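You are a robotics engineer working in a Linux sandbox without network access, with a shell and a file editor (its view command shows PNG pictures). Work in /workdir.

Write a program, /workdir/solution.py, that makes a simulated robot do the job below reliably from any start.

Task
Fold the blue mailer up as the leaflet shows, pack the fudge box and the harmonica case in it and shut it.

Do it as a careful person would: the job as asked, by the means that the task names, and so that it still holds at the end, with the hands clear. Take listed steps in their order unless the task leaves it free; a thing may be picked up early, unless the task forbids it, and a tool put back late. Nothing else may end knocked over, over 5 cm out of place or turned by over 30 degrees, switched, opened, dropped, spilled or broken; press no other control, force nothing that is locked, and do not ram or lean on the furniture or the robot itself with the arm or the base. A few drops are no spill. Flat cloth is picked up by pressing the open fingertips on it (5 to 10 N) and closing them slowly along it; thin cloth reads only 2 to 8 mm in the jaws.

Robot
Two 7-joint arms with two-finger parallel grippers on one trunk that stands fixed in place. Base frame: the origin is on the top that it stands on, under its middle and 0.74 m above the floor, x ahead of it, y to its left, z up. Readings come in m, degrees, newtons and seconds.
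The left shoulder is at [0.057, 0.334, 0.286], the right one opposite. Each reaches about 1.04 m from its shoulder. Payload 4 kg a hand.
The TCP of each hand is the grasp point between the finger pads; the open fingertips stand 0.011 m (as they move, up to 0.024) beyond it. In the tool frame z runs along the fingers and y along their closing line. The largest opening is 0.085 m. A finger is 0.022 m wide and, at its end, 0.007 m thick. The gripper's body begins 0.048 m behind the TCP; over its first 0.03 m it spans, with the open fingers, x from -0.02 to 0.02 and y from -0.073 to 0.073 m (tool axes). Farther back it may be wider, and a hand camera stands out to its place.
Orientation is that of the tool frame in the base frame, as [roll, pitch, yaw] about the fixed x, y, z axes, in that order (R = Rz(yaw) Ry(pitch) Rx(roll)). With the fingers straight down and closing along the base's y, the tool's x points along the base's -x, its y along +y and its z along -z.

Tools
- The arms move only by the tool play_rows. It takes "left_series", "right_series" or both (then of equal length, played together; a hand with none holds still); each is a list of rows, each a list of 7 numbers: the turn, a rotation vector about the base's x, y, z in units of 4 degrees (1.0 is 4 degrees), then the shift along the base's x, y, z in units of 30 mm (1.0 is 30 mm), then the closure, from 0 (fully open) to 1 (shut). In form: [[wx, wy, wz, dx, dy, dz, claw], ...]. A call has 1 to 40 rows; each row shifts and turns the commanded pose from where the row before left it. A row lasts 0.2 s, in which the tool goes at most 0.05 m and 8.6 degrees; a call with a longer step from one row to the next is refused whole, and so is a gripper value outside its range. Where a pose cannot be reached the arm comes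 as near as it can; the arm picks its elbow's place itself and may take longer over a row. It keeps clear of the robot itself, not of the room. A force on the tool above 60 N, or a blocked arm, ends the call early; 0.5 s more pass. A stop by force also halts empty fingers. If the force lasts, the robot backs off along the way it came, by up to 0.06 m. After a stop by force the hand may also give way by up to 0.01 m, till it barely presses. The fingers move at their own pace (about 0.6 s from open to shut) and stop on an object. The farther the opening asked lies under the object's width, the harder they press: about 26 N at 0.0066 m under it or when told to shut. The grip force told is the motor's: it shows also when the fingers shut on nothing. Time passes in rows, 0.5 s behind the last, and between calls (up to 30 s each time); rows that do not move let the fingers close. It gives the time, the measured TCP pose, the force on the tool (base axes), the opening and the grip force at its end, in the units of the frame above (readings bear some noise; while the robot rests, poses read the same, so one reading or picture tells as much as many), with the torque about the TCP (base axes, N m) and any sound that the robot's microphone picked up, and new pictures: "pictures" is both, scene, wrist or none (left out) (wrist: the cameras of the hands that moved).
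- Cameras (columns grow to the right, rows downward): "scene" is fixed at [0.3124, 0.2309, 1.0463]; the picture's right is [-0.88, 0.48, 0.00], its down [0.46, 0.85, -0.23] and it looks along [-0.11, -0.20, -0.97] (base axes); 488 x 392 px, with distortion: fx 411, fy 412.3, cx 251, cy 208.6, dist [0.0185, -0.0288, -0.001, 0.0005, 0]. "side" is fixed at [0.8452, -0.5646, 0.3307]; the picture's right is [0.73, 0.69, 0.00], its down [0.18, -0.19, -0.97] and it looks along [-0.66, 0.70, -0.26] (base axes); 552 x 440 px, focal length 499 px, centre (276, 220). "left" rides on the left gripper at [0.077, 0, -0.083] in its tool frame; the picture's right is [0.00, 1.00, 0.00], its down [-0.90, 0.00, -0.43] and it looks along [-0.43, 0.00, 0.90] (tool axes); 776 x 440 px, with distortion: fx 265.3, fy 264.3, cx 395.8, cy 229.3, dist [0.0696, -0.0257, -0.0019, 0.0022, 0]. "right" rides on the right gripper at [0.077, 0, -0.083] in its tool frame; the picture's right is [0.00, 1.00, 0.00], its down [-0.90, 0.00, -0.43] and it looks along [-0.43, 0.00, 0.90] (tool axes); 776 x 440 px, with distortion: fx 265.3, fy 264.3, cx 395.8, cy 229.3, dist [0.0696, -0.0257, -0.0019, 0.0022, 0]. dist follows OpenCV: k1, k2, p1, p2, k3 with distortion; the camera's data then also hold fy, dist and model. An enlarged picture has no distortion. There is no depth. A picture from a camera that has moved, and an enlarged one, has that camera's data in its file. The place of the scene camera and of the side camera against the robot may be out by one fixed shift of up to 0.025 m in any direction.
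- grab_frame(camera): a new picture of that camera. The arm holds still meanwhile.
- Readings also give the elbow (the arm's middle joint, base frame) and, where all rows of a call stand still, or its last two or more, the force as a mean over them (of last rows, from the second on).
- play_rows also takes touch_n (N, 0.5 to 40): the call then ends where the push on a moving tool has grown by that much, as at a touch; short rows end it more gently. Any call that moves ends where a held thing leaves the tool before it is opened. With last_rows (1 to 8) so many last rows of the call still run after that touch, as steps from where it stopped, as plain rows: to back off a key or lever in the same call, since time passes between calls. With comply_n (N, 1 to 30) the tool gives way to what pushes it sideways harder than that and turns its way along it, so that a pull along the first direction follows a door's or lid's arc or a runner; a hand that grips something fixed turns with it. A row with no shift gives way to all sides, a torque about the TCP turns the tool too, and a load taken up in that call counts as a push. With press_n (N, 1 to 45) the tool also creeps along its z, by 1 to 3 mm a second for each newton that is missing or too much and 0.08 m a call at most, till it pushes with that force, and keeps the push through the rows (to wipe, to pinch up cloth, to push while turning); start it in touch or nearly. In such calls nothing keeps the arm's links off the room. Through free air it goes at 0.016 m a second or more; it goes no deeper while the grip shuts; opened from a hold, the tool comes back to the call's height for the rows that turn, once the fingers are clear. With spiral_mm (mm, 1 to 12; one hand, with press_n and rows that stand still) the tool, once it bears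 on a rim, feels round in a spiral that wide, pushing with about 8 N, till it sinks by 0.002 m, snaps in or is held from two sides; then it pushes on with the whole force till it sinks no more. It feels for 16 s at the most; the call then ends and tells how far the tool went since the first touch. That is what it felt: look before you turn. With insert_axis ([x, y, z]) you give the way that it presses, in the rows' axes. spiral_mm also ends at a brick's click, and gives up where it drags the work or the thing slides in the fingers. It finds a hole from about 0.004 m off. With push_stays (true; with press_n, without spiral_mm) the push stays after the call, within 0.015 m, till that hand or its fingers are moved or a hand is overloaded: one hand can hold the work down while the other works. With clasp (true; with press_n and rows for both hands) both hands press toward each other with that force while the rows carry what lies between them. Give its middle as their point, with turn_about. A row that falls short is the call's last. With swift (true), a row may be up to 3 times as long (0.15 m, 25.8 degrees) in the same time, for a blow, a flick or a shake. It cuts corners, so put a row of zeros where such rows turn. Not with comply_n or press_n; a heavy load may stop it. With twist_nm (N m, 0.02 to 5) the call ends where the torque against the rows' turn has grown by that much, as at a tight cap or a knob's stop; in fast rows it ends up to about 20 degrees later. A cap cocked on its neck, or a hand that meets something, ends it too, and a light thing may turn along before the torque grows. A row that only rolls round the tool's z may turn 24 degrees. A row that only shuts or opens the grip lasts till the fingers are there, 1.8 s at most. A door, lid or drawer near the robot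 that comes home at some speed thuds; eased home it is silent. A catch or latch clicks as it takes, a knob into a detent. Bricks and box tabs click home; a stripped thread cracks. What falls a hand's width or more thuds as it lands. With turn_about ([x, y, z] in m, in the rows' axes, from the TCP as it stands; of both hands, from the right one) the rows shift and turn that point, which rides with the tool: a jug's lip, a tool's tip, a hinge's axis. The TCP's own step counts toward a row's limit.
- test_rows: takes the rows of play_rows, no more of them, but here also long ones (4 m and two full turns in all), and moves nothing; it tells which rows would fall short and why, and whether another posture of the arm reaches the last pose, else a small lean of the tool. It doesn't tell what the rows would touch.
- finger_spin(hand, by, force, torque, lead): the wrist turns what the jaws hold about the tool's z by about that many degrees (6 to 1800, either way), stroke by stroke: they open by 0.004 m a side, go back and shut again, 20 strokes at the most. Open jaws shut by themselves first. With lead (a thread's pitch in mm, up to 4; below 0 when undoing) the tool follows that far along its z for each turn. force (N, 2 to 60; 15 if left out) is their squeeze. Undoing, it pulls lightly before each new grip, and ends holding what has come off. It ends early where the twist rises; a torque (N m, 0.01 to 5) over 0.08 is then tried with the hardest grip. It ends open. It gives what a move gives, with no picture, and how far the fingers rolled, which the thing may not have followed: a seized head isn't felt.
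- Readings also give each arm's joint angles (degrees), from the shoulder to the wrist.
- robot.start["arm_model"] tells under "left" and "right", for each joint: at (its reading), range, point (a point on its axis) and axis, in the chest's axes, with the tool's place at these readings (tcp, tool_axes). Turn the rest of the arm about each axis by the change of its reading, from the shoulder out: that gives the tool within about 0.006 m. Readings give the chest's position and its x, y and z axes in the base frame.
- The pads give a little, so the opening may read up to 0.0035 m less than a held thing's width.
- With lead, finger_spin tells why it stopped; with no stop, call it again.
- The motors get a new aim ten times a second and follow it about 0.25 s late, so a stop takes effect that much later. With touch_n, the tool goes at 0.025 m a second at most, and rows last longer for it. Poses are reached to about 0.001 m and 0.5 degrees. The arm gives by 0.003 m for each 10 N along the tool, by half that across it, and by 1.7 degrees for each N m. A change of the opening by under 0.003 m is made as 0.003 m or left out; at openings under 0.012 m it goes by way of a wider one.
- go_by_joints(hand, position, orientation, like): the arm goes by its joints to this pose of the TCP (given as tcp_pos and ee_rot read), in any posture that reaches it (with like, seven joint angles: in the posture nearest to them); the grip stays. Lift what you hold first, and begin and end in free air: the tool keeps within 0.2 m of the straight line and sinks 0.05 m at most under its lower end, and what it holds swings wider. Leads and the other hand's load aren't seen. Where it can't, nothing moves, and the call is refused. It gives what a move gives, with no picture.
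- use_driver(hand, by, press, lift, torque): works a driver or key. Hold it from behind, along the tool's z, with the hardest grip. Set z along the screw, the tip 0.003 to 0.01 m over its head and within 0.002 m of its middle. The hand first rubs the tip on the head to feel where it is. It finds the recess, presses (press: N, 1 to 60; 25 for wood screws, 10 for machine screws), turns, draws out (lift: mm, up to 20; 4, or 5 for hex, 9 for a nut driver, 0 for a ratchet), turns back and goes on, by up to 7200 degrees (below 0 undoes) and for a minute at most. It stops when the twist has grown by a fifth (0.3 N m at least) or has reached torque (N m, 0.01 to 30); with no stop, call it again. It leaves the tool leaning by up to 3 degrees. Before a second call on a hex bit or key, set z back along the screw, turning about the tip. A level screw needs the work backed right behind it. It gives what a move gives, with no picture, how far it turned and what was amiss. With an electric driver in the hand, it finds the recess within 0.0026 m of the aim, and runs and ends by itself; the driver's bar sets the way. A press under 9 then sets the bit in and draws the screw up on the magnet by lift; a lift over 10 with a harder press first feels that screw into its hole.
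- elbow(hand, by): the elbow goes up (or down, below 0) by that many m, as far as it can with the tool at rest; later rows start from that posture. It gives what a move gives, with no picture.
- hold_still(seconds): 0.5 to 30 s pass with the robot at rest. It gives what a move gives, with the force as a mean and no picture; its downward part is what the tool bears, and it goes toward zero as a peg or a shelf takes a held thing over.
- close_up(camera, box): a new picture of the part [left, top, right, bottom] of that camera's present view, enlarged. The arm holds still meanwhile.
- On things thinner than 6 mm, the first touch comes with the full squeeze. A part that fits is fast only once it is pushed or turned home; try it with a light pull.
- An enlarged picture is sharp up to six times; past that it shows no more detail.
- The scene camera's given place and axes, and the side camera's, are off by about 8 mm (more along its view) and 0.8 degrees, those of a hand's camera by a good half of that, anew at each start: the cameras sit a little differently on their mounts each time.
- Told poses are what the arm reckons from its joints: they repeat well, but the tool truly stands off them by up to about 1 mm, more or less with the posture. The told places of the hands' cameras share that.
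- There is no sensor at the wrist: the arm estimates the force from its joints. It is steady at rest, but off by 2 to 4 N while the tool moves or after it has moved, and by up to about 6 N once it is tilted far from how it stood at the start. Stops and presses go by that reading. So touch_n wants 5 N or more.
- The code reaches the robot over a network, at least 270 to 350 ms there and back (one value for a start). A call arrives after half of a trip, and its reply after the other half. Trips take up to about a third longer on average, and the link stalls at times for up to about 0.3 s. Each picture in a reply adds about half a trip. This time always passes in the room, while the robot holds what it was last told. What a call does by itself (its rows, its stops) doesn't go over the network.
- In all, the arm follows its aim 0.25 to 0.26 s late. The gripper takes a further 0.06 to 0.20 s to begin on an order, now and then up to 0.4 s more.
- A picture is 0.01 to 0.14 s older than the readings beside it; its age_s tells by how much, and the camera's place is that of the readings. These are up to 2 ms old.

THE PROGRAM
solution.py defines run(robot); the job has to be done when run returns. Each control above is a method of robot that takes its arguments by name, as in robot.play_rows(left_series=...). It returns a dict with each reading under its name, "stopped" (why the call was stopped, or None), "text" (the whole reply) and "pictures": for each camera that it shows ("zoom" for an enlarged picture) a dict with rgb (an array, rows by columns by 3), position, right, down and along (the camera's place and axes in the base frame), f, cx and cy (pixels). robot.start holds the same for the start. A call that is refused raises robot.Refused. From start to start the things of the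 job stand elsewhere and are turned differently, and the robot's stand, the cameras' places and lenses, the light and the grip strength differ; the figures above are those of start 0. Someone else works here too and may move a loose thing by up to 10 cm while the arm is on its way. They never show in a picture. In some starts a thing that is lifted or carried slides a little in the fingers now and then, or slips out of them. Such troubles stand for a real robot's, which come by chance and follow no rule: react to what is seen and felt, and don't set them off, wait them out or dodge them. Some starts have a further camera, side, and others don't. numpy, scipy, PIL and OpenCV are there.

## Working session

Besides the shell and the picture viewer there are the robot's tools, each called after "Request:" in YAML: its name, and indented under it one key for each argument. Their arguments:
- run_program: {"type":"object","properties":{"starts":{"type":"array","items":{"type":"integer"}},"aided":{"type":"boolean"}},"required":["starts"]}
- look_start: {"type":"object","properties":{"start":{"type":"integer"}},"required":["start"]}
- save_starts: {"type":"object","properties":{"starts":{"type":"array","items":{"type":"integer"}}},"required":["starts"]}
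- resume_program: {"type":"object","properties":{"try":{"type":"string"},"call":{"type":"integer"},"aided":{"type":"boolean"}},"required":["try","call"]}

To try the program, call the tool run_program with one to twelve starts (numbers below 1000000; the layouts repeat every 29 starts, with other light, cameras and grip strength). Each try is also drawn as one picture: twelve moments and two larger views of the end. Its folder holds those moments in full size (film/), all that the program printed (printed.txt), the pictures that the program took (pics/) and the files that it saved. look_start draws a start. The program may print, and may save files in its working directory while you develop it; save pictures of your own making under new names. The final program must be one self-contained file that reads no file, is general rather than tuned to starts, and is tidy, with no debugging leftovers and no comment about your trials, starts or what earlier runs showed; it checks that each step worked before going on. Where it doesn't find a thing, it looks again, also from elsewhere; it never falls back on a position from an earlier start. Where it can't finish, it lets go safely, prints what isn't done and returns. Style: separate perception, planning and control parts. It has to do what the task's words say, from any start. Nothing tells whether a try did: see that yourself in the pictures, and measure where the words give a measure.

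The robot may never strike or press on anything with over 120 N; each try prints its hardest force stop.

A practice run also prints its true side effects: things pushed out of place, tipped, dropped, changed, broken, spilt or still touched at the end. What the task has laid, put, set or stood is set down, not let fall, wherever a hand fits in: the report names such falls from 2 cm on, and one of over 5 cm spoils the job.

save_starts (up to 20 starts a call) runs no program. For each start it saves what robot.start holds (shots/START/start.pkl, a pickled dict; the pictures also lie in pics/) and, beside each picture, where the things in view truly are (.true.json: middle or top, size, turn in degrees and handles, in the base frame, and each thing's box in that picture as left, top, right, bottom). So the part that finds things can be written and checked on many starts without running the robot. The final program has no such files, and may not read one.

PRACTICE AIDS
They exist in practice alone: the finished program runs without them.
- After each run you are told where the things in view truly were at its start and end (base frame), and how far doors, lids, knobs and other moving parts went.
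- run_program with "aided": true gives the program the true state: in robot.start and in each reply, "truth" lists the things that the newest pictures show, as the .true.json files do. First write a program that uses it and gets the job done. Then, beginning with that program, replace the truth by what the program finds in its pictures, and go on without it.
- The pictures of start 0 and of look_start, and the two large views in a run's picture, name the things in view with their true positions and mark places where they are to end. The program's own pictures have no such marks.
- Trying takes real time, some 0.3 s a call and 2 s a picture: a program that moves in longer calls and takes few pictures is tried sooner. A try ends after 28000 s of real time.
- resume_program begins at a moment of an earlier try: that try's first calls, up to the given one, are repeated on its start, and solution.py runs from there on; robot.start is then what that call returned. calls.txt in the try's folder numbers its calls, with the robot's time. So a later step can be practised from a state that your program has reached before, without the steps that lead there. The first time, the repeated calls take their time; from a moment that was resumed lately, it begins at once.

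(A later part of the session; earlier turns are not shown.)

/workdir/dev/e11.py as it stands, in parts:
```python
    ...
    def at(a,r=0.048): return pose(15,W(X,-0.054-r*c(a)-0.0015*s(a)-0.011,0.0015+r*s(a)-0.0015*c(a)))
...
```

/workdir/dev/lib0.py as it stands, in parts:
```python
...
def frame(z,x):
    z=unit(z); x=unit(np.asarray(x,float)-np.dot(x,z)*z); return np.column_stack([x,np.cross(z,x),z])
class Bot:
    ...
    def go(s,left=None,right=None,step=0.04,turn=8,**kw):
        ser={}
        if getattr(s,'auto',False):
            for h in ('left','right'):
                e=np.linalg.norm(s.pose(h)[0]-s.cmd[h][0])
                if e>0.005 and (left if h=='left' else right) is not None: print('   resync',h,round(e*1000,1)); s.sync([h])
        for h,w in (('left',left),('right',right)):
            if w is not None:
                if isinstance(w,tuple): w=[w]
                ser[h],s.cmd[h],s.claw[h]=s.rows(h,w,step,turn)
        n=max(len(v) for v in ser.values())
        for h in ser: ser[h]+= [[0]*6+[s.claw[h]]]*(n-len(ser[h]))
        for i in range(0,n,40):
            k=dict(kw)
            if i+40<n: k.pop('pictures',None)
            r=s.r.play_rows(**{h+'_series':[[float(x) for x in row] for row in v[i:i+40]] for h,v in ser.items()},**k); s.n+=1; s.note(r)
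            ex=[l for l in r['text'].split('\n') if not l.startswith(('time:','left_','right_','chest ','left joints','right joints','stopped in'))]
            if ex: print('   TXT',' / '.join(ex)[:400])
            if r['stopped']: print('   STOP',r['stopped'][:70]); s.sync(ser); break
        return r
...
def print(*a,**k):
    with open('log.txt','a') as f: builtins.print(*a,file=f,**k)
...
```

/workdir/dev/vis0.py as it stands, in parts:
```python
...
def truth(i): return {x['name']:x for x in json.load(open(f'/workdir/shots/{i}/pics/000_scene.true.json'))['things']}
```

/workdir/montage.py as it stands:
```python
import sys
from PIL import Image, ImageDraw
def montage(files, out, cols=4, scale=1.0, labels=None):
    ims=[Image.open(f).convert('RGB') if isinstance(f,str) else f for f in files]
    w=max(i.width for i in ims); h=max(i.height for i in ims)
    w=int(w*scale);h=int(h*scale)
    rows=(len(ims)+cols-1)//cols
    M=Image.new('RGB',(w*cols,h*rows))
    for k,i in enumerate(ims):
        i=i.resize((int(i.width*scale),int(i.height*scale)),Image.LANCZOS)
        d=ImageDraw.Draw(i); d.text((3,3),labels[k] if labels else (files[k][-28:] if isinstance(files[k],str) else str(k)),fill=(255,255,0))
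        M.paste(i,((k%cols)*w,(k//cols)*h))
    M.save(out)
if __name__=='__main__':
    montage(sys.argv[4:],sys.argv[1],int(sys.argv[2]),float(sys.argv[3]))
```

```bash
mkdir -p /workdir/rep; cd /workdir; cat > rep/kin.py <<'E'
"""Gen3 kinematics from the arm model of a start, with a natural-elbow IK and capsules."""
import numpy as np, pickle
from scipy.spatial.transform import Rotation as Rot
_m=pickle.load(open('/workdir/shots/12/start.pkl','rb'))['arm_model']
CH=np.array([0,0,0.2858])
def rv(a,t):
    K=np.array([[0,-a[2],a[1]],[a[2],0,-a[0]],[-a[1],a[0],0]]); return np.eye(3)+np.sin(t)*K+(1-np.cos(t))*K@K
class Arm:
    def __init__(s,h):
        m=_m[h]; s.h=h; s.at=np.radians(m['at']); s.ax=np.array(m['axis']); s.ax/=np.linalg.norm(s.ax,axis=1)[:,None]; s.pt=np.array(m['point'])+CH
        s.tcp=np.array(m['tcp'])+CH; s.R=Rot.from_matrix(np.array(m['tool_axes']).T).as_matrix(); s.rng=np.radians(m['range'])
    def fk(s,q):
        R=np.eye(3); t=np.zeros(3); P=[];Ax=[]
        for i in range(7):
            P.append(R@s.pt[i]+t); Ax.append(R@s.ax[i]); Ri=rv(s.ax[i],q[i]-s.at[i]); t=t+R@(s.pt[i]-Ri@s.pt[i]); R=R@Ri
        return R@s.tcp+t,R@s.R,np.array(P),np.array(Ax)
    def ik(s,p,R,q,it=30,pull=0.0):
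        q=np.array(q,float)
        for k in range(it):
            pp,RR,P,Ax=s.fk(q); e=np.r_[p-pp,0.3*Rot.from_matrix(R@RR.T).as_rotvec()]
            if np.linalg.norm(e)<2e-4: break
            J=np.vstack([np.cross(Ax,pp-P).T,0.3*Ax.T]); free=np.ones(7)
            for _ in range(2):
                Jf=J*free; dq=Jf.T@np.linalg.solve(Jf@Jf.T+1e-4*np.eye(6),e)
                free=np.where(((q+dq<s.rng[:,0])|(q+dq>s.rng[:,1])),0,free)
                if free.all(): break
            q=np.clip(q+dq*min(1,0.3/(np.abs(dq).max()+1e-9)),s.rng[:,0],s.rng[:,1])
        return q,np.linalg.norm(e)
    def links(s,q):
        p,R,P,_=s.fk(q); b=np.array([P[0][0],P[0][1],0])
        return [('col',b,P[1],0.047),('upper',P[1],P[3],0.047),('fore',P[3],P[5],0.045),('wrist',P[5],p-R[:,2]*0.185,0.046)]
def segdist(a,b,c,d):
    u=b-a;v=d-c;w=a-c;A=u@u;B=u@v;C=v@v;D=u@w;E=v@w;den=A*C-B*B
    s=np.clip((B*E-C*D)/den,0,1) if den>1e-12 else 0
    t=np.clip((B*s+E)/C,0,1); s=np.clip((B*t-D)/A,0,1)
    return np.linalg.norm(w+s*u-t*v)
if __name__=='__main__':
    for h,q in (('left',[67.1,41.4,-23.6,124.3,66.0,33.6,35.3]),('right',[21.8,37.8,-24.6,91.1,4.7,64.6,-47.3]),('left',[101.1,73.0,140.0,119.1,-49.0,115.0,-143.3])):
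        p,R,P,_=Arm(h).fk(np.radians(q)); print(p,Rot.from_matrix(R).as_euler('xyz',degrees=True),P[3])
E
python3 rep/kin.py
cat > rep/sim.py <<'E'
"""Offline replica: hinged card, two floating 2F-85 grippers, same calls as the robot."""
import numpy as np, mujoco, cv2, copy
from scipy.spatial.transform import Rotation as Rot
from kin import Arm, segdist
mm=1e-3
def mx(P): return [(-x,y) for x,y in P]
EAR=[(85,57.3),(129,57.3),(134,62),(134,101),(110,114),(85,116)]
WING=[(77,122),(86,123),(100,131),(114,141),(124,153),(132,167),(132,197),(77,215)]
# name: parent, pivot, axis, polygons, crease length
PAN={'base':(None,(0,0),None,[[(-88.2,-54),(88.2,-54),(88.2,54),(-88.2,54)]],0),
 'FW':('base',(0,-54),(-1,0),[[(-85,-54),(85,-54),(85,-107),(-85,-107)],[(-85,-107),(-6,-107),(-11,-118.5),(-85,-118.5)],[(85,-107),(6,-107),(11,-118.5),(85,-118.5)]],170),
 'BW':('base',(0,54),(1,0),[[(-85,54),(85,54),(85,119.5),(-85,119.5)]],170),
 'lid':('BW',(0,119.5),(1,0),[[(-77,119.5),(77,119.5),(77,222.5),(-77,222.5)]],154),
 'tuck':('lid',(0,222.5),(1,0),[[(-71,222.5),(71,222.5),(71,262),(66,274),(54,280),(-54,280),(-66,274),(-71,262)]],142)}
for S,g in (('R',1),('L',-1)):
    f=(lambda P:P) if g>0 else mx
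    PAN[S+'FE']=('FW',(85*g,-85),(0,-g),[f([(x,-y) for x,y in EAR])],60)
    PAN[S+'BE']=('BW',(85*g,85),(0,-g),[f(EAR)],60)
    PAN[S+'LW']=('lid',(77*g,171),(0,-g),[f(WING)],93)
    PAN[S+'OW']=('base',(88.2*g,0),(0,-g),[f([(88.2,-54.5),(153.3,-54.5),(153.3,54.5),(88.2,54.5)])],108)
    PAN[S+'WT']=(S+'OW',(153.3*g,0),(0,-g),[f([(153.3,-50.5),(160,-50.5),(160,50.5),(153.3,50.5)])],101)
    PAN[S+'IW']=(S+'WT',(160*g,0),(0,-g),[f([(160,-50.5),(222.8,-47.5),(222.8,47.5),(160,50.5)])],101)
LONG={'FW':'front wall','BW':'back wall','lid':'lid','tuck':'tuck'}
for S,n in (('R','right'),('L','left')):
    for k,v in dict(FE='front ear',BE='back ear',LW='lid wing',OW='outer wall',WT='wall top',IW='inner wall').items(): LONG[S+k]=n+' '+v
def v(a): return ' '.join('%.5f'%x for x in np.ravel(a))
def q_of(w):
    qs=np.linspace(-0.05,0.85,200); ws=2*(0.0306+0.0376*np.cos(qs)-0.043*np.sin(qs)-0.0257); return float(np.interp(-w,-ws,qs))
def w_of(q): return 2*(0.0306+0.0376*np.cos(q)-0.043*np.sin(q)-0.0257)
def build(pose,items,edge,mu,rho):
    meshes=[]
    def mesh(V):
        meshes.append(f'<mesh name="m{len(meshes)}" vertex="{v(V)}"/>'); return f'm{len(meshes)-1}'
    def body(n,org):
        par,pv,ax,polys,L=PAN[n]; pv=np.array(pv,float)
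        if par is None:
            s=f'<body name="{n}" pos="{pose[0]} {pose[1]} 0.0015" euler="0 0 {pose[2]}"><freejoint name="{n}"/>'
        else: s=f'<body name="{n}" pos="{v(np.r_[pv-org,0]*mm)}"><joint name="{n}" axis="{ax[0]} {ax[1]} 0" damping="{0.004*L/170}" armature="2e-5" frictionloss="{0.028*L/170}" solreffriction="0.004 1" solimpfriction="0.99 0.999 0.001" range="-120 178"/>'
        for P in polys:
            V=[(*((np.array(p)-pv)*mm),z) for p in P for z in (-0.0015,0.0015)]
            s+=f'<geom type="mesh" mesh="{mesh(V)}" density="{rho/0.003}" rgba="0.2 0.45 0.8 1" contype="1" conaffinity="1"/>'
        return s+''.join(body(k,pv) for k in PAN if PAN[k][0]==n)+'</body>'
    def prism(P,hx): return mesh([(x,y,z) for y,z in P for x in (-hx,hx)])
    def cyl(r0,z0,r1,z1): return [(r*np.cos(a),r*np.sin(a),z) for r,z in ((r0,z0),(r1,z1)) for a in np.arange(12)*np.pi/6]
    def link(a,b,r): return [(p[0]+r*np.cos(t),p[1]+r*np.sin(t)) for p in (a,b) for t in np.arange(6)*np.pi/3]
    def grip(h,col):
        G=lambda n,m,c=col:f'<geom name="{h[0]}:{n}" type="mesh" mesh="{m}" mass="0.02" rgba="{c} 1" contype="0" conaffinity="1"/>'
        s=f'<body name="{h}_m" mocap="true"/><body name="{h}" gravcomp="1"><freejoint name="{h}"/><inertial pos="0 0 0" mass="1" diaginertia="0.01 0.01 0.01"/>'
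        s+=G('palm',mesh([(x,y,z) for x in (-.02,.02) for y in (-.04,.04) for z in (-.063,-.078)]+cyl(.0385,-.098,.0385,-.142)))
        s+=G('wrist',mesh(cyl(.046,-.142,.046,-.34)),'0.85 0.85 0.85')+G('vision',mesh([(x,y,z) for x in (.03,.075) for y in (-.045,.045) for z in (-.15,-.178)]),'0.85 0.85 0.85')
        al=np.array([-.43,0,.9]); dn=np.array([-.9,0,-.43])
        s+=G('cam',mesh([np.array([.077,0,-.083])+al*a+dn*d+[0,y,0] for a in (0,-.03) for d in (-.016,.016) for y in (-.016,.016)]))
        for g,n in ((1,'+'),(-1,'-')):
            m=lambda P:[(g*y,z) for y,z in P]
            J=lambda k,sg=1:f'<joint name="{h}{k}{n}" axis="{g*sg} 0 0" damping="0.05" armature="0.002"/>'
            s+=f'<body pos="0 {g*.0127} -.0766" gravcomp="1">{J("s")}'+G('link'+n,prism(m(link((0,0),(.0376,.043),.005)),.0195))+'</body>'
            s+=f'<body pos="0 {g*.0306} -.083" gravcomp="1">{J("d")}'+G('drv'+n,prism(m(link((0,0),(.0315,-.0041),.007)),.0135))+G('knuckle'+n,prism(m(link((.0315,-.0041),(.0376,.043),.0062)),.0135))
            s+=f'<body pos="0 {g*.0376} .043" gravcomp="1">{J("f",-1)}'+G('heel'+n,prism(m(link((0,0),(-.018,.0064),.0055)+[(-.0257,.0135),(-.016,.0145)]),.0135))
            s+=G('pad'+n,prism(m([(-.0257,.0135),(-.0257,.051),(-.0215,.051),(-.0187,.048),(-.0175,.0135)]),.011),'0.5 0.5 0.5')+'</body></body>'
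        return s+'</body>'
    card=body('base',np.zeros(2)); gr=grip('left','0.2 0.35 0.2')+grip('right','0.4 0.2 0.2')
    it=''.join(f'<body name="{n}" pos="{p[0]} {p[1]} 0.0106" euler="0 0 {p[2]}"><freejoint name="{n}"/><geom type="box" size="{v(np.array(sz)/2)}" mass="{ms}" rgba="{c} 1"/></body>' for n,(p,sz,ms,c) in items.items())
    eq=''.join(f'<weld body1="{h}_m" body2="{h}" solref="-700 -70" solimp="0.8 0.8 0.001" torquescale="2"/>'+''.join(f'<joint joint1="{h}{k}" joint2="{h}d+" solref="0.002 1" solimp="0.99 0.999 0.001"/>' for k in ('d-','s+','s-','f+','f-')) for h in ('left','right'))
    act=''.join(f'<position name="{h}" joint="{h}d+" kp="40" kv="0.6" forcerange="-2.9 2.9"/>' for h in ('left','right'))
    return f'''<mujoco><option timestep="0.001" cone="elliptic" impratio="10" integrator="implicitfast"><flag multiccd="enable"/></option>
<default><geom friction="{mu} 0.002 0.0001" solref="0.004 1" solimp="0.95 0.99 0.0005"/></default><asset>{''.join(meshes)}</asset>
<worldbody><geom name="table" type="box" size="0.5 0.8 0.02" pos="{edge-0.5} 0 -0.02" rgba="0.7 0.7 0.68 1"/>
<geom name="post" type="cylinder" size="0.045 0.045" pos="0 0 0.045" contype="0" conaffinity="0" rgba="0.3 0.3 0.4 1"/>{card}{gr}{it}</worldbody>
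<contact><exclude body1="ROW" body2="RIW"/><exclude body1="LOW" body2="LIW"/></contact><equality>{eq}</equality><actuator>{act}</actuator></mujoco>'''
class Refused(Exception): pass
HOME={'left':[30,20,-25,105,10,60,130],'right':[30,20,-25,105,10,60,130]}
class Sim:
    Refused=Refused
    def __init__(s,pose=(0.24,0,90),edge=0.35,mu=0.5,rho=0.85,My=0.22,fudge=(0.2,-0.36,30),harm=(0.25,0.36,140)):
        items={'fudge box':(fudge,(.115,.05,.021),0.12,'0.95 0.9 0.7'),'harmonica case':(harm,(.11,.036,.021),0.07,'0.8 0.1 0.1')}
        s.m=mujoco.MjModel.from_xml_string(build(pose,items,edge,mu,rho)); s.d=mujoco.MjData(s.m); m,d=s.m,s.d
        s.names=[n for n in PAN if n!='base']; s.j=np.array([m.joint(n).id for n in s.names]); s.qa=m.jnt_qposadr[s.j]
        s.My=My*np.array([PAN[n][4] for n in s.names])/170; s.set=np.zeros(len(s.j)); s.peak=np.zeros(len(s.j))
        s.arm={h:Arm(h) for h in ('left','right')}; s.q={h:np.radians(HOME[h]) for h in s.arm}; s.cmd={}; s.claw={}
        for h in s.arm: s.place(h,*s.arm[h].fk(s.q[h])[:2]); s.claw[h]=0
        s.latched={'R':False,'L':False}; s.reset_log(); s.film=[]; s.film_cb=None
        s.gname=[m.geom(i).name or m.body(m.geom_bodyid[i]).name for i in range(m.ngeom)]
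        s.steps(200); s.start=s.reply()
    def reset_log(s): s.touch={}; s.warn={}; s.lo=np.full(len(s.j),999.); s.hi=-s.lo
    def place(s,h,p,R):
        a=s.m.jnt_qposadr[s.m.joint(h).id]; s.d.qpos[a:a+7]=np.r_[p,np.roll(Rot.from_matrix(R).as_quat(),1)]; s.cmd[h]=(np.array(p),R); s.aim(h,p,R)
    def aim(s,h,p,R):
        k=s.m.body(h+'_m').mocapid[0]; s.d.mocap_pos[k]=p; mujoco.mju_mat2Quat(s.d.mocap_quat[k],np.ravel(R))
    def crease(s,dt):
        th=np.degrees(s.d.qpos[s.qa]); s.peak=np.maximum(s.peak,np.abs(th)); e=np.maximum(15,0.465*s.peak); x=th-s.set
        back=(x*s.set<0)&(np.abs(s.set)>3); lim=np.where(back,0.42,1)*e
        s.set+=np.sign(x)*np.maximum(0,np.abs(x)-1.2*lim); x=th-s.set
        s.set+=np.sign(x)*np.maximum(0,np.abs(x)-lim)*dt/2.0
        s.m.qpos_spring[s.qa]=np.radians(s.set); s.m.jnt_stiffness[s.j]=s.My/np.radians(e)
        for S in 'RL':
            i=[s.names.index(S+k) for k in ('OW','WT','IW')]
            tip=s.local(S+'IW',[(1 if S=='R' else -1)*0.065,0,0])
            if not s.latched[S] and abs(abs(tip[0])-0.0815)<0.003 and tip[2]<0.004: s.latched[S]=True; s.sound=True
            if s.latched[S]: s.m.qpos_spring[s.qa[i]]=np.pi/2; s.m.jnt_stiffness[s.j[i]]=4
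        s.lo=np.minimum(s.lo,th); s.hi=np.maximum(s.hi,th)
    def local(s,n,p):
        b=s.d.body(n); B=s.d.body('base'); return B.xmat.reshape(3,3).T@(b.xpos+b.xmat.reshape(3,3)@np.array(p)-B.xpos)
    def steps(s,n):
        for _ in range(n//20): mujoco.mj_step(s.m,s.d,20); s.crease(0.02)
    def pose(s,h): b=s.d.body(h); return b.xpos.copy(),b.xmat.reshape(3,3).copy()
    def forces(s):
        F={'l':np.zeros(3),'r':np.zeros(3)}; f=np.zeros(6); now={}
        for i in range(s.d.ncon):
            c=s.d.contact[i]; a,b=s.gname[c.geom1],s.gname[c.geom2]
            for x,y,sg in ((a,b,-1),(b,a,1)):
                if x[1:2]==':':
                    mujoco.mj_contactForce(s.m,s.d,i,f); F[x[0]]+=sg*c.frame.reshape(3,3).T@f[:3]; now[x+'>'+y]=now.get(x+'>'+y,0)+f[0]
        for k,x in now.items():
            if x>0.05: s.touch[k]=max(s.touch.get(k,0),x)
        return F
    def check(s):
        L={}
        for h,a in s.arm.items():
            s.q[h],e=a.ik(*s.cmd[h],s.q[h]); L[h]=a.links(s.q[h])
            d=np.degrees(np.minimum(s.q[h]-a.rng[:,0],a.rng[:,1]-s.q[h]))
            if e>0.001: s.note(h+' UNREACH',-e*1000)
            if d.min()<4: s.note(f'{h} j{d.argmin()+1}',d.min())
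            for n,p,q,r in L[h][1:]:
                if min(p[2],q[2])-r<0.03: s.note(f'{h} {n}-table',(min(p[2],q[2])-r)*1000)
                x=segdist(p,q,np.array([0,0,0.]),np.array([-0.13,0,0.7]))-r-0.025
                if x<0.03: s.note(f'{h} {n}-pole',x*1000)
            x=segdist(*L[h][0][1:3],*L[h][3][1:3])-0.093
            if x<0.03: s.note(f'{h} wrist-col',x*1000)
        for n,p,q,r in L['left']:
            for n2,p2,q2,r2 in L['right']:
                x=segdist(p,q,p2,q2)-r-r2
                if x<0.03: s.note(f'{n}-{n2}',x*1000)
        if not hasattr(s,'gl'): s.gl=[i for i,n in enumerate(s.gname) if n[:2]=='l:']; s.gr=[i for i,n in enumerate(s.gname) if n[:2]=='r:']; s.post=s.m.geom('post').id
        for i,js in [(i,s.gr+[s.post]) for i in s.gl]+[(i,[s.post]) for i in s.gr]:
            for j in js:
                if np.linalg.norm(s.d.geom_xpos[i]-s.d.geom_xpos[j])<s.m.geom_rbound[i]+s.m.geom_rbound[j]+0.02:
                    x=mujoco.mj_geomDistance(s.m,s.d,i,j,0.025,None)
                    if x<0.02: s.note('hand-post' if j==s.post else 'hand-hand',x*1000)
    def note(s,k,x): s.warn[k]=min(s.warn.get(k,1e9),x)
    def play_rows(s,left_series=None,right_series=None,touch_n=None,pictures=None,**kw):
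        ser={h:r for h,r in (('left',left_series),('right',right_series)) if r is not None}; n=len(next(iter(ser.values()))); assert n<=40
        for h in s.arm:
            if h not in ser: s.cmd[h]=s.pose(h); s.aim(h,*s.cmd[h])
        stop=None; F0=s.forces(); s.sound=False
        for i in range(n):
            a={}
            for h,r in ser.items():
                r=np.array(r[i],float); dp=r[3:6]*0.03; w=np.radians(r[:3]*4); roll=np.linalg.norm(np.cross(w,s.cmd[h][1][:,2]))<1e-3 and np.linalg.norm(dp)<1e-6
                if np.linalg.norm(dp)>0.0501 or np.linalg.norm(w)>np.radians(24 if roll else 8.61) or not 0<=r[6]<=1: raise Refused(f'row {i} {h} {r}')
                a[h]=(dp,w,*s.cmd[h],r[6])
            for k in range(1,21):
                for h,(dp,w,p,R,c) in a.items():
                    s.cmd[h]=(p+dp*k/20,Rot.from_rotvec(w*k/20).as_matrix()@R); s.aim(h,*s.cmd[h])
                    s.claw[h]+=np.clip(c-s.claw[h],-1/60,1/60); s.d.actuator(h).ctrl=q_of(0.085*(1-s.claw[h]))+0.08*max(0,(s.claw[h]-0.99)*100)
                mujoco.mj_step(s.m,s.d,10)
                if k%2==0: s.crease(0.02)
                if k%5==0:
                    F=s.forces()
                    for h in ser:
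                        if np.linalg.norm(F[h[0]])>60: stop='force'
                        if touch_n and np.linalg.norm(a[h][0])>0 and np.linalg.norm(F[h[0]]-F0[h[0]])>touch_n: stop='touch'; s.cmd[h]=s.pose(h); s.aim(h,*s.cmd[h])
                    if stop: break
            s.check()
            if s.film_cb: s.film_cb(s)
            if stop: break
        for _ in range(40):
            for h,r in ser.items(): s.claw[h]+=np.clip(r[i][6]-s.claw[h],-1/30,1/30); s.d.actuator(h).ctrl=q_of(0.085*(1-s.claw[h]))+0.08*max(0,(s.claw[h]-0.99)*100)
            s.steps(20)
        if stop=='force': s.note('FORCE STOP',0)
        return s.reply(stop)
    def hold_still(s,seconds): s.steps(int(seconds*1000)); return s.reply()
    def grab_frame(s,camera): return s.reply()
    def go_by_joints(s,hand,position,orientation,like=None):
        R=Rot.from_euler('xyz',orientation,degrees=True).as_matrix(); s.place(hand,position,R)
        if like is not None: s.q[hand]=np.radians(like)
        s.q[hand],_=s.arm[hand].ik(np.array(position),R,s.q[hand],200); s.steps(200); return s.reply()
    def angles(s): return dict(zip(s.names,np.degrees(s.d.qpos[s.qa])))
    def reply(s,stop=None):
        r=dict(stopped=stop,time=s.d.time,text='sound: click' if getattr(s,'sound',0) else '',pictures={}); F=s.forces()
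        for h in s.arm:
            p,R=s.pose(h); r[h+'_tcp_pos']=list(p); r[h+'_ee_rot']=list(Rot.from_matrix(R).as_euler('xyz',degrees=True)); r[h+'_ft_force']=list(np.round(F[h[0]],1)); r[h+'_ft_torque']=[0,0,0]
            r[h+'_opening']=w_of(s.d.joint(h+'d+').qpos[0]); r[h+'_grasp_force']=abs(s.d.actuator(h).force[0])*9; r[h+'_joint angles']=list(np.round(np.degrees(s.q[h]),1))
        T=[]
        for n,k in (('blue mailer','base'),('fudge box',)*2,('harmonica case',)*2):
            p,R=s.pose(k); T.append(dict(name=n,centre=list(p),yaw=np.degrees(np.arctan2(R[1,0],R[0,0])),tilt=round(np.degrees(np.arccos(min(1,R[2,2]))))))
        r['truth']=T+[dict(name='blue mailer '+LONG[n],now=a) for n,a in s.angles().items()]
        return r
    def save(s):
        st=np.zeros(mujoco.mj_stateSize(s.m,mujoco.mjtState.mjSTATE_INTEGRATION)); mujoco.mj_getState(s.m,s.d,st,mujoco.mjtState.mjSTATE_INTEGRATION)
        return copy.deepcopy((st,s.set,s.peak,s.q,s.cmd,s.claw,s.latched))
    def load(s,x):
        st,s.set,s.peak,s.q,s.cmd,s.claw,s.latched=copy.deepcopy(x); mujoco.mj_setState(s.m,s.d,st,mujoco.mjtState.mjSTATE_INTEGRATION); mujoco.mj_forward(s.m,s.d); s.crease(0); s.start=s.reply()
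    def tris(s):
        m,d=s.m,s.d; out=[]
        for g in range(m.ngeom):
            if m.geom_type[g]==7:
                k=m.geom_dataid[g]; V=m.mesh_vert[m.mesh_vertadr[k]:][:m.mesh_vertnum[k]]; F=m.mesh_face[m.mesh_faceadr[k]:][:m.mesh_facenum[k]]
            else:
                from scipy.spatial import ConvexHull
                z=m.geom_size[g]; V=np.array([(x*z[0],y*z[1],w*z[2]) for x in (-1,1) for y in (-1,1) for w in (-1,1)]) if m.geom_type[g]==6 else np.array([(z[0]*np.cos(a),z[0]*np.sin(a),w*z[1]) for a in np.arange(10)*np.pi/5 for w in (-1,1)]); F=ConvexHull(V).simplices
            out.append(((V@d.geom_xmat[g].reshape(3,3).T+d.geom_xpos[g])[F],m.geom_rgba[g,:3]))
        return out
    def draw(s,az=30,el=30,span=0.36,at=None,size=(330,280)):
        """Orthographic view; az is measured from the box's front toward its +X side."""
        p,R=s.pose('base'); yaw=np.arctan2(R[1,0],R[0,0])-np.pi/2+np.radians(az); el=np.radians(el)
        c=p+R@np.array(at if at is not None else (0,0,0.07)); to=np.array([np.cos(yaw)*np.cos(el),np.sin(yaw)*np.cos(el),np.sin(el)]); rt=np.array([-np.sin(yaw),np.cos(yaw),0]); up=np.cross(to,rt)
        W,H=size; im=np.full((H,W,3),235,np.uint8); Z=np.full((H,W),-9.); ID=np.zeros((H,W),int); light=to*0.5+np.array([0,0,0.7])+rt*0.4; light/=np.linalg.norm(light)
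        for gi,(T,col) in enumerate(s.tris()):
            P=np.stack([(T-c)@rt*W/span+W/2,H/2-(T-c)@up*W/span,(T-c)@to],-1); N=np.cross(T[:,1]-T[:,0],T[:,2]-T[:,0]); N/=np.linalg.norm(N,axis=1)[:,None]+1e-15; N*=np.sign(N@to)[:,None]
            for t,n in zip(P,N):
                x0,y0=np.maximum(np.floor(t[:,:2].min(0)),0).astype(int); x1,y1=np.minimum(np.ceil(t[:,:2].max(0))+1,(W,H)).astype(int)
                a,b=t[1]-t[0],t[2]-t[0]; det=a[0]*b[1]-a[1]*b[0]
                if x1<=x0 or y1<=y0 or abs(det)<1e-3: continue
                X=np.arange(x0,x1)[None]-t[0,0]; Y=np.arange(y0,y1)[:,None]-t[0,1]; u=(X*b[1]-Y*b[0])/det; w=(Y*a[0]-X*a[1])/det; z=t[0,2]+u*a[2]+w*b[2]
                k=(u>=0)&(w>=0)&(u+w<=1)&(z>Z[y0:y1,x0:x1]); Z[y0:y1,x0:x1][k]=z[k]; im[y0:y1,x0:x1][k]=np.clip(col*255*(0.65+0.5*(n@light)),0,255); ID[y0:y1,x0:x1][k]=s.m.geom_bodyid[gi]+1
        e=np.zeros((H,W),bool); e[1:]|=ID[1:]!=ID[:-1]; e[:,1:]|=ID[:,1:]!=ID[:,:-1]; im[e]=im[e]//3
        return im
if __name__=='__main__':
    import time; t=time.time(); s=Sim(); print(time.time()-t,s.pose('left')[0],s.pose('right')[0],s.m.body_mass[1:18].sum())
    s.go_by_joints('left',[0.24,0,0.04],[180,0,180]); t=time.time()
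    r=s.play_rows(left_series=[[0,0,0,0,0,-0.1,1]]*7+[[0]*6+[1]]*5); print(r['left_tcp_pos'],r['left_ft_force'],r['left_opening'],s.touch,s.warn,time.time()-t)
    r=s.play_rows(left_series=[[0,0,0,0,0.1,0,1]]+[[0]*6+[1]]*5); print(r['left_tcp_pos'],r['left_ft_force'],r['left_ee_rot'])
    from PIL import Image; t=time.time(); Image.fromarray(np.hstack([s.draw(),s.draw(0,5)])).save('/workdir/v/a.png'); print(time.time()-t)
E
cd rep; python3 sim.py
```

```text
[ 0.17533227 -0.02043975  0.01571119] [179.70987051  15.09080717 178.18517945] [0.17300301 0.07775029 0.60312727]
[ 0.3729886  -0.02909004  0.14268193] [-179.96504138   14.98627899   -1.79188949] [ 0.299708   -0.24052625  0.61987998]
[0.24874313 0.09959125 0.24966314] [ 179.75731785    5.93296706 -179.95531981] [-0.00131586 -0.06923422  0.40496624]
0.03271317481994629 [0.30812588 0.04755324 0.20336552] [ 0.30818753 -0.04751045  0.203294  ] 0.09416121545221363
[np.float64(0.24000145845759907), np.float64(-2.4723393057803334e-08), np.float64(0.027206824413779414)] [np.float64(-0.0), np.float64(-0.0), np.float64(34.2)] -0.009452497269589133 {'l:pad+>base': np.float64(17.26205056320188), 'l:pad->base': np.float64(17.16082695069905)} {'fore-wrist': np.float64(0.20180800410064814), 'wrist-wrist': np.float64(0.4432247686137619), 'hand-hand': -26.01854773667788} 0.4051337242126465
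[np.float64(0.24000123817940808), np.float64(0.0010567463477449707), np.float64(0.027137398814601837)] [np.float64(0.0), np.float64(-7.9), np.float64(33.9)] [np.float64(-179.81900067679214), np.float64(0.0001980494056745928), np.float64(-179.99963717555931)]
0.10975027084350586
```

```bash
cd /workdir; python3 - <<'E'
import re
s=open('rep/sim.py').read()
s=s.replace('solref="-700 -70"','solref="-480 -60"')
s=s.replace('''damping="0.05" armature="0.002"/>\'''','''damping="0.05" armature="0.002" {LIM if k=="d" else ""}/>\'''')
s=s.replace("def build(","LIM='range=\"-5 %.2f\" solreflimit=\"0.002 1\" solimplimit=\"0.99 0.999 0.001\"'%np.degrees(q_of(0))\ndef build(")
s=s.replace("HOME={'left':[30,20,-25,105,10,60,130],'right':[30,20,-25,105,10,60,130]}","HOME={'left':[5,20,-25,95,10,66,-60],'right':[5,20,-25,95,10,66,-60]}")
open('rep/sim.py','w').write(s)
E
mkdir -p src; cat > src/a_head.py <<'E'
import numpy as np
import cv2
from scipy.spatial.transform import Rotation

MM = 0.001
HANDS = ("left", "right")


class Trouble(Exception):
    """The job cannot go on."""


def vec(*values):
    return np.array(values, float)


def unit(v):
    v = np.asarray(v, float)
    return v / np.linalg.norm(v)


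def sin(degrees):
    return np.sin(np.radians(degrees))


def cos(degrees):
    return np.cos(np.radians(degrees))


def turn(axis, degrees):
    return Rotation.from_rotvec(unit(axis) * np.radians(degrees)).as_matrix()
E
cat > src/c_control.py <<'E'


# ---------------------------------------------------------------- control
MAX_OPENING = 0.085


def tip_reach(opening):
    """How far the fingertips stand beyond the TCP at this opening."""
    return -0.033 + np.sqrt(0.0575 ** 2 - (opening / 2 - 0.0055) ** 2)


class Pose:
    """A waypoint of one hand: TCP, tool axes, opening, speed (m/s) to it and a pause (s) at it."""

    def __init__(self, p, axes, opening, speed=0.2, pause=0.0):
        self.p, self.axes, self.opening, self.speed, self.pause = np.asarray(p, float), axes, opening, speed, pause

    def shifted(self, by, **changes):
        fields = dict(p=self.p + by, axes=self.axes, opening=self.opening, speed=self.speed, pause=0.0)
        return Pose(**{**fields, **changes})


class Hands:
    """Plays waypoints on both arms and keeps track of what they were last told."""

    def __init__(self, robot):
        self.robot, self.reply, self.aim = robot, robot.start, {}
        for hand in HANDS:
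            self.aim[hand] = self.measured(hand)
            if self.aim[hand].opening < 0.004:
                self.aim[hand].opening = 0.0

    def measured(self, hand):
        axes = Rotation.from_euler("xyz", self.reply[hand + "_ee_rot"], degrees=True).as_matrix()
        return Pose(self.reply[hand + "_tcp_pos"], axes, float(np.clip(self.reply[hand + "_opening"], 0, MAX_OPENING)))

    def force(self, hand):
        return np.array(self.reply[hand + "_ft_force"], float)

    def resync(self, hand):
        now = self.measured(hand)
        self.aim[hand] = Pose(now.p, now.axes, self.aim[hand].opening)

    @staticmethod
    def rows(start, path):
        rows = []
        for goal in path:
            shift = goal.p - start.p
            spin = np.degrees(Rotation.from_matrix(goal.axes @ start.axes.T).as_rotvec())
            count = max(np.linalg.norm(shift) / min(0.2 * goal.speed, 0.049), np.linalg.norm(spin) / 8.4)
            count = max(1, int(np.ceil(count - 1e-6)))
            for k in range(1, count + 1):
                opening = start.opening + (goal.opening - start.opening) * k / count
                rows.append([*(spin / count / 4), *(shift / count / 0.03), float(np.clip(1 - opening / MAX_OPENING, 0, 1))])
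            rows += [[0.0] * 6 + rows[-1][6:]] * int(round(goal.pause / 0.2))
            start = goal
        return rows

    def move(self, left=None, right=None, **options):
        """Both hands always get rows, so that a hand which presses keeps its push."""
        series = {}
        for hand, path in (("left", left), ("right", right)):
            path = path or [self.aim[hand].shifted(0)]
            series[hand] = self.rows(self.aim[hand], path)
            self.aim[hand] = path[-1].shifted(0)
        length = max(len(rows) for rows in series.values())
        for rows in series.values():
            rows += [[0.0] * 6 + rows[-1][6:]] * (length - len(rows))
        for first in range(0, length, 40):
            part = {hand + "_series": [[float(x) for x in row] for row in rows[first:first + 40]] for hand, rows in series.items()}
            self.reply = self.robot.play_rows(**part, **options)
            self.heard(self.reply)
            if self.reply["stopped"] or "out of reach" in self.reply["text"]:
                for hand in HANDS:
                    self.resync(hand)
                return False
        return True

    def heard(self, reply):
        pass

    def go_by_joints(self, hand, goal, like):
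        angles = Rotation.from_matrix(goal.axes).as_euler("xyz", degrees=True)
        self.reply = self.robot.go_by_joints(hand=hand, position=goal.p.tolist(), orientation=angles.tolist(), like=list(like))
        self.aim[hand] = Pose(goal.p, goal.axes, self.aim[hand].opening)
        self.resync("left" if hand == "right" else "right")
E
cat > src/d_frame.py <<'E'


# ---------------------------------------------------------------- planning
FRONT, BACK, OUT, IN = vec(0, -1, 0), vec(0, 1, 0), vec(1, 0, 0), vec(-1, 0, 0)


class Side:
    """Waypoints in the mailer's frame (mm: x outward on this side, y toward the lid, z up) for this side's hand."""

    def __init__(self, place, sign):
        self.origin = vec(place[0], place[1], 0)
        self.axes = turn((0, 0, 1), place[2]) @ np.diag([sign, 1.0, 1.0])
        self.hand = "left" if sign > 0 else "right"

    def point(self, p):
        return self.origin + self.axes @ np.asarray(p, float) * MM

    def at(self, p, camera=FRONT, forward=0.0, outward=0.0, opening=0.0, finger=None, speed=200, pause=0.0):
        """The tool leans by the given angles; its tips' middle, or the pad edge of the finger on side `finger`, is at p."""
        lean = turn(OUT, forward) @ turn(BACK, outward)
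        z, x = self.axes @ lean @ vec(0, 0, -1), self.axes @ lean @ unit(camera)
        axes = np.column_stack([x, np.cross(z, x), z])
        offset = vec(0, 0, tip_reach(opening * MM))
        if finger is not None:
            offset[1] = np.sign(axes[:, 1] @ self.axes @ finger) * opening * MM / 2
        return Pose(self.point(p) - axes @ offset, axes, opening * MM, speed * MM, pause)
E
cat > dev/devlib.py <<'E'


# ---- development harness
import builtins
from PIL import Image
np.set_printoptions(precision=4, suppress=True, linewidth=200)
def log(*a):
    with open('log.txt','a') as f: builtins.print(*a,file=f)
class Dev(Hands):
    def __init__(s,robot):
        Hands.__init__(s,robot); s.truth={}; s.seen=[]; s.n=0; s.sim=hasattr(robot,'draw'); s.shots=[]; s.heard(robot.start); s.prev={}
    def heard(s,r):
        s.n+=1; t=r.get('truth')
        if t:
            t=t['things'] if isinstance(t,dict) else t
            for x in t: s.truth[x['name'].replace('blue mailer ','')]=x
            s.seen=[x['name'].replace('blue mailer ','') for x in t]
        ex=[l for l in r.get('text','').split('\n') if l and not l.startswith(('time:','left_','right_','chest ','left joints','right joints','stopped in','stops so far'))]
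        if ex and s.n>1 and 'left_tcp_pos' in r: log('   TXT',' / '.join(ex)[:300])
        if r.get('stopped'): log('   STOP',r['stopped'][:90])
    def place(s):
        m=s.truth['blue mailer']; return (m['centre'][0],m['centre'][1],m['yaw'])
    def sides(s,place=None): place=place or s.place(); return Side(place,1),Side(place,-1)
    def do(s,side,path,other=None,**kw):
        o='left' if side.hand=='right' else 'right'; return s.move(**{side.hand:path,o:other},**kw)
    def show(s,tag='',view=None,all=False):
        m=s.truth['blue mailer']; ab=lambda n:''.join(w[0] for w in n.split()).upper() if ' ' in n else n
        A={ab(n):s.truth[n]['now'] for n in sorted(s.seen) if 'now' in s.truth[n]}
        ch={k:v for k,v in A.items() if abs(v-s.prev.get(k,0))>1.4 or (all and abs(v)>1.4)}; s.prev.update(ch)
        F=' '.join(h[0]+str(np.round(s.force(h)).astype(int).tolist()).replace(' ','') for h in HANDS)
        log(f"{tag} t={s.reply['time']:.0f} M={','.join(str(round(x*1000)) for x in m['centre'])}/{m['yaw']:.0f}/{m.get('tilt')} "+' '.join(f'{k}={v:.0f}' for k,v in ch.items()),F)
        if s.sim:
            r=s.robot
            log('      ',' '.join(f'{k}={v:.0f}' for k,v in r.touch.items()),'| !',' '.join(f'{k}={v:.0f}' for k,v in r.warn.items())); r.reset_log()
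            for v in ([view] if isinstance(view,tuple) else view or []): s.shots.append((tag,r.draw(*v)))
        elif view: s.snap(tag)
    def snap(s,tag,cam='side',half=0.17,at=(0,0,70)):
        if not hasattr(s,'cams'): s.cams={}
        if cam not in s.cams: s.cams[cam]=s.robot.grab_frame(camera=cam)['pictures'][cam]
        p=s.cams[cam]; d=Side(s.place(),1).point(at)-p['position']; z=d@p['along']; u=p['cx']+p['f']*(d@p['right'])/z; v=p['cy']+p['f']*(d@p['down'])/z; h=p['f']*half/z
        H,W=p['rgb'].shape[:2]; box=[int(max(0,u-h)),int(max(0,v-h*0.8)),int(min(W,u+h)),int(min(H,v+h*0.8))]
        r=s.robot.close_up(camera=cam,box=box); s.heard(r); s.shots.append(0); Image.fromarray(r['pictures']['zoom']['rgb']).save(f'z{len(s.shots):02d}_{tag}.png'.replace(' ','_'))
    def joints(s):
        log('   q',[np.round(s.reply[h+'_joint angles']).astype(int).tolist() for h in HANDS])
E
cat > rep/go.py <<'E'
"""python3 go.py expfile [load=name] [save=name] [k=v ...]: runs src + experiment on the replica."""
import sys,os,glob,pickle,time
sys.path[:0]=['/workdir/rep','/workdir']; os.chdir('/workdir/rep')
from sim import Sim
from montage import montage
from PIL import Image
kw=dict(a.split('=',1) for a in sys.argv[2:]); load=kw.pop('load',None); save=kw.pop('save',None); fn=kw.pop('fn','run'); cols=int(kw.pop('cols',3))
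P={k[2:]:eval(v) for k,v in kw.items() if k.startswith('p_')}
s=Sim(**{k:eval(v) for k,v in kw.items() if not k.startswith('p_')})
st=pickle.load(open(load+'.pkl','rb')) if load else None
if st: s.load(st[0])
g={'P':P}; exec(compile(''.join(open(f).read() for f in sorted(glob.glob('/workdir/src/[a-e]*.py'))+['/workdir/dev/devlib.py','/workdir/'+sys.argv[1]]),'prog','exec'),g)
g['log']=print; t=time.time(); b=g['Dev'](s)
if st:
    for h in ('left','right'): b.aim[h]=g['Pose'](*s.cmd[h],st[1][h])
    b.prev={k:v for k,v in st[2].items()}
try:
    for f in fn.split(','): g[f](b)
finally:
    if b.shots: montage([Image.fromarray(i) for _,i in b.shots],'/workdir/v/a.png',cols,1.0,[t for t,_ in b.shots])
if save: pickle.dump((s.save(),{h:b.aim[h].opening for h in b.aim},b.prev),open(save+'.pkl','wb'))
print('wall %.0fs'%(time.time()-t))
E
cat > dev/s1.py <<'E'


def press(S, p, force=28, **kw):
    """Come down on the card at p and bear on it."""
    top = S.at((p[0], p[1], 3), **kw)
    return [top.shifted(vec(0, 0, 0.09)), top.shifted(vec(0, 0, 0.012)), top.shifted(vec(0, 0, -force / 3000), speed=0.04, pause=0.2)]
def rise(b, S, by=0.1): return [b.aim[S.hand].shifted(vec(0, 0, by), speed=0.2)]

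def front(b):
    L, R = b.sides()
    def edge(a, r, z=0, **kw):
        return L.at((32, -54 - r * cos(a), r * sin(a) + z), camera=OUT, forward=6, opening=55, finger=FRONT, **kw)
    b.move(left=[edge(0, 76, 120), edge(0, 76, 15)], right=press(R, (-15, 36), camera=BACK, forward=-14, opening=85)); b.show('hold', (60, 20)); b.joints()
    b.do(L, [edge(0, 74, -1.2, speed=30), edge(0, 57, -1.2, speed=15, pause=0.2)]); b.show('edge')
    b.do(L, [edge(a, r, z, speed=20) for a, r, z in ((5, 57, -1), (15, 57, -1), (30, 56, -2), (45, 54, -4))]); b.show('45', (90, 5))
    b.do(L, [edge(a, 50, 0, speed=50) for a in (60, 75, 90, 105, 120, 130)] + [edge(139, 50, 0, speed=30, pause=3)]); b.show('over', (90, 5))
    b.do(L, [edge(a, 52, 0, speed=80) for a in (120, 100, 80, 65)] + [edge(65, 52, 60)]); b.show('free', (60, 20))
E
python3 rep/go.py dev/s1.py fn=front save=k1
```

```text
hold t=6 M=240,0,2/90/0  l[0,0,0] r[1,0,32]
       r:pad+>base=17 r:pad->base=17 | ! right j7=1 right upper-pole=-21 right fore-pole=-64 right UNREACH=-73 right j6=0
   q [[35, 40, -11, 108, 5, 37, -138], [127, 83, 91, 129, -86, 74, -174]]
edge t=9 M=239,0,2/90/0  l[14,0,0] r[-2,0,31]
       r:pad+>base=16 r:pad->base=16 l:pad+>FW=15 | ! right UNREACH=-22 right j7=1 right upper-pole=21 right fore-pole=-64
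45 t=12 M=238,0,2/90/0 FW=47 l[7,0,0] r[-3,0,31]
       r:pad+>base=16 r:pad->base=16 l:pad+>FW=25 | ! right UNREACH=-22 right j7=1 right upper-pole=21 right fore-pole=-64
over t=19 M=238,0,2/90/0 FW=136 LFE=-2 RFE=-2 l[2,0,8] r[-2,0,31]
       r:pad+>base=16 r:pad->base=16 l:pad+>FW=9 | ! right UNREACH=-22 right j7=1 right upper-pole=21 right fore-pole=-64 hand-hand=-36 wrist-wrist=16
free t=21 M=238,0,2/90/0 FW=77 l[0,0,0] r[-2,0,31]
       r:pad+>base=16 r:pad->base=16 l:pad+>FW=7 | ! right UNREACH=-22 right j7=1 right upper-pole=21 right fore-pole=-64 wrist-wrist=23 hand-hand=-36
wall 7s
```

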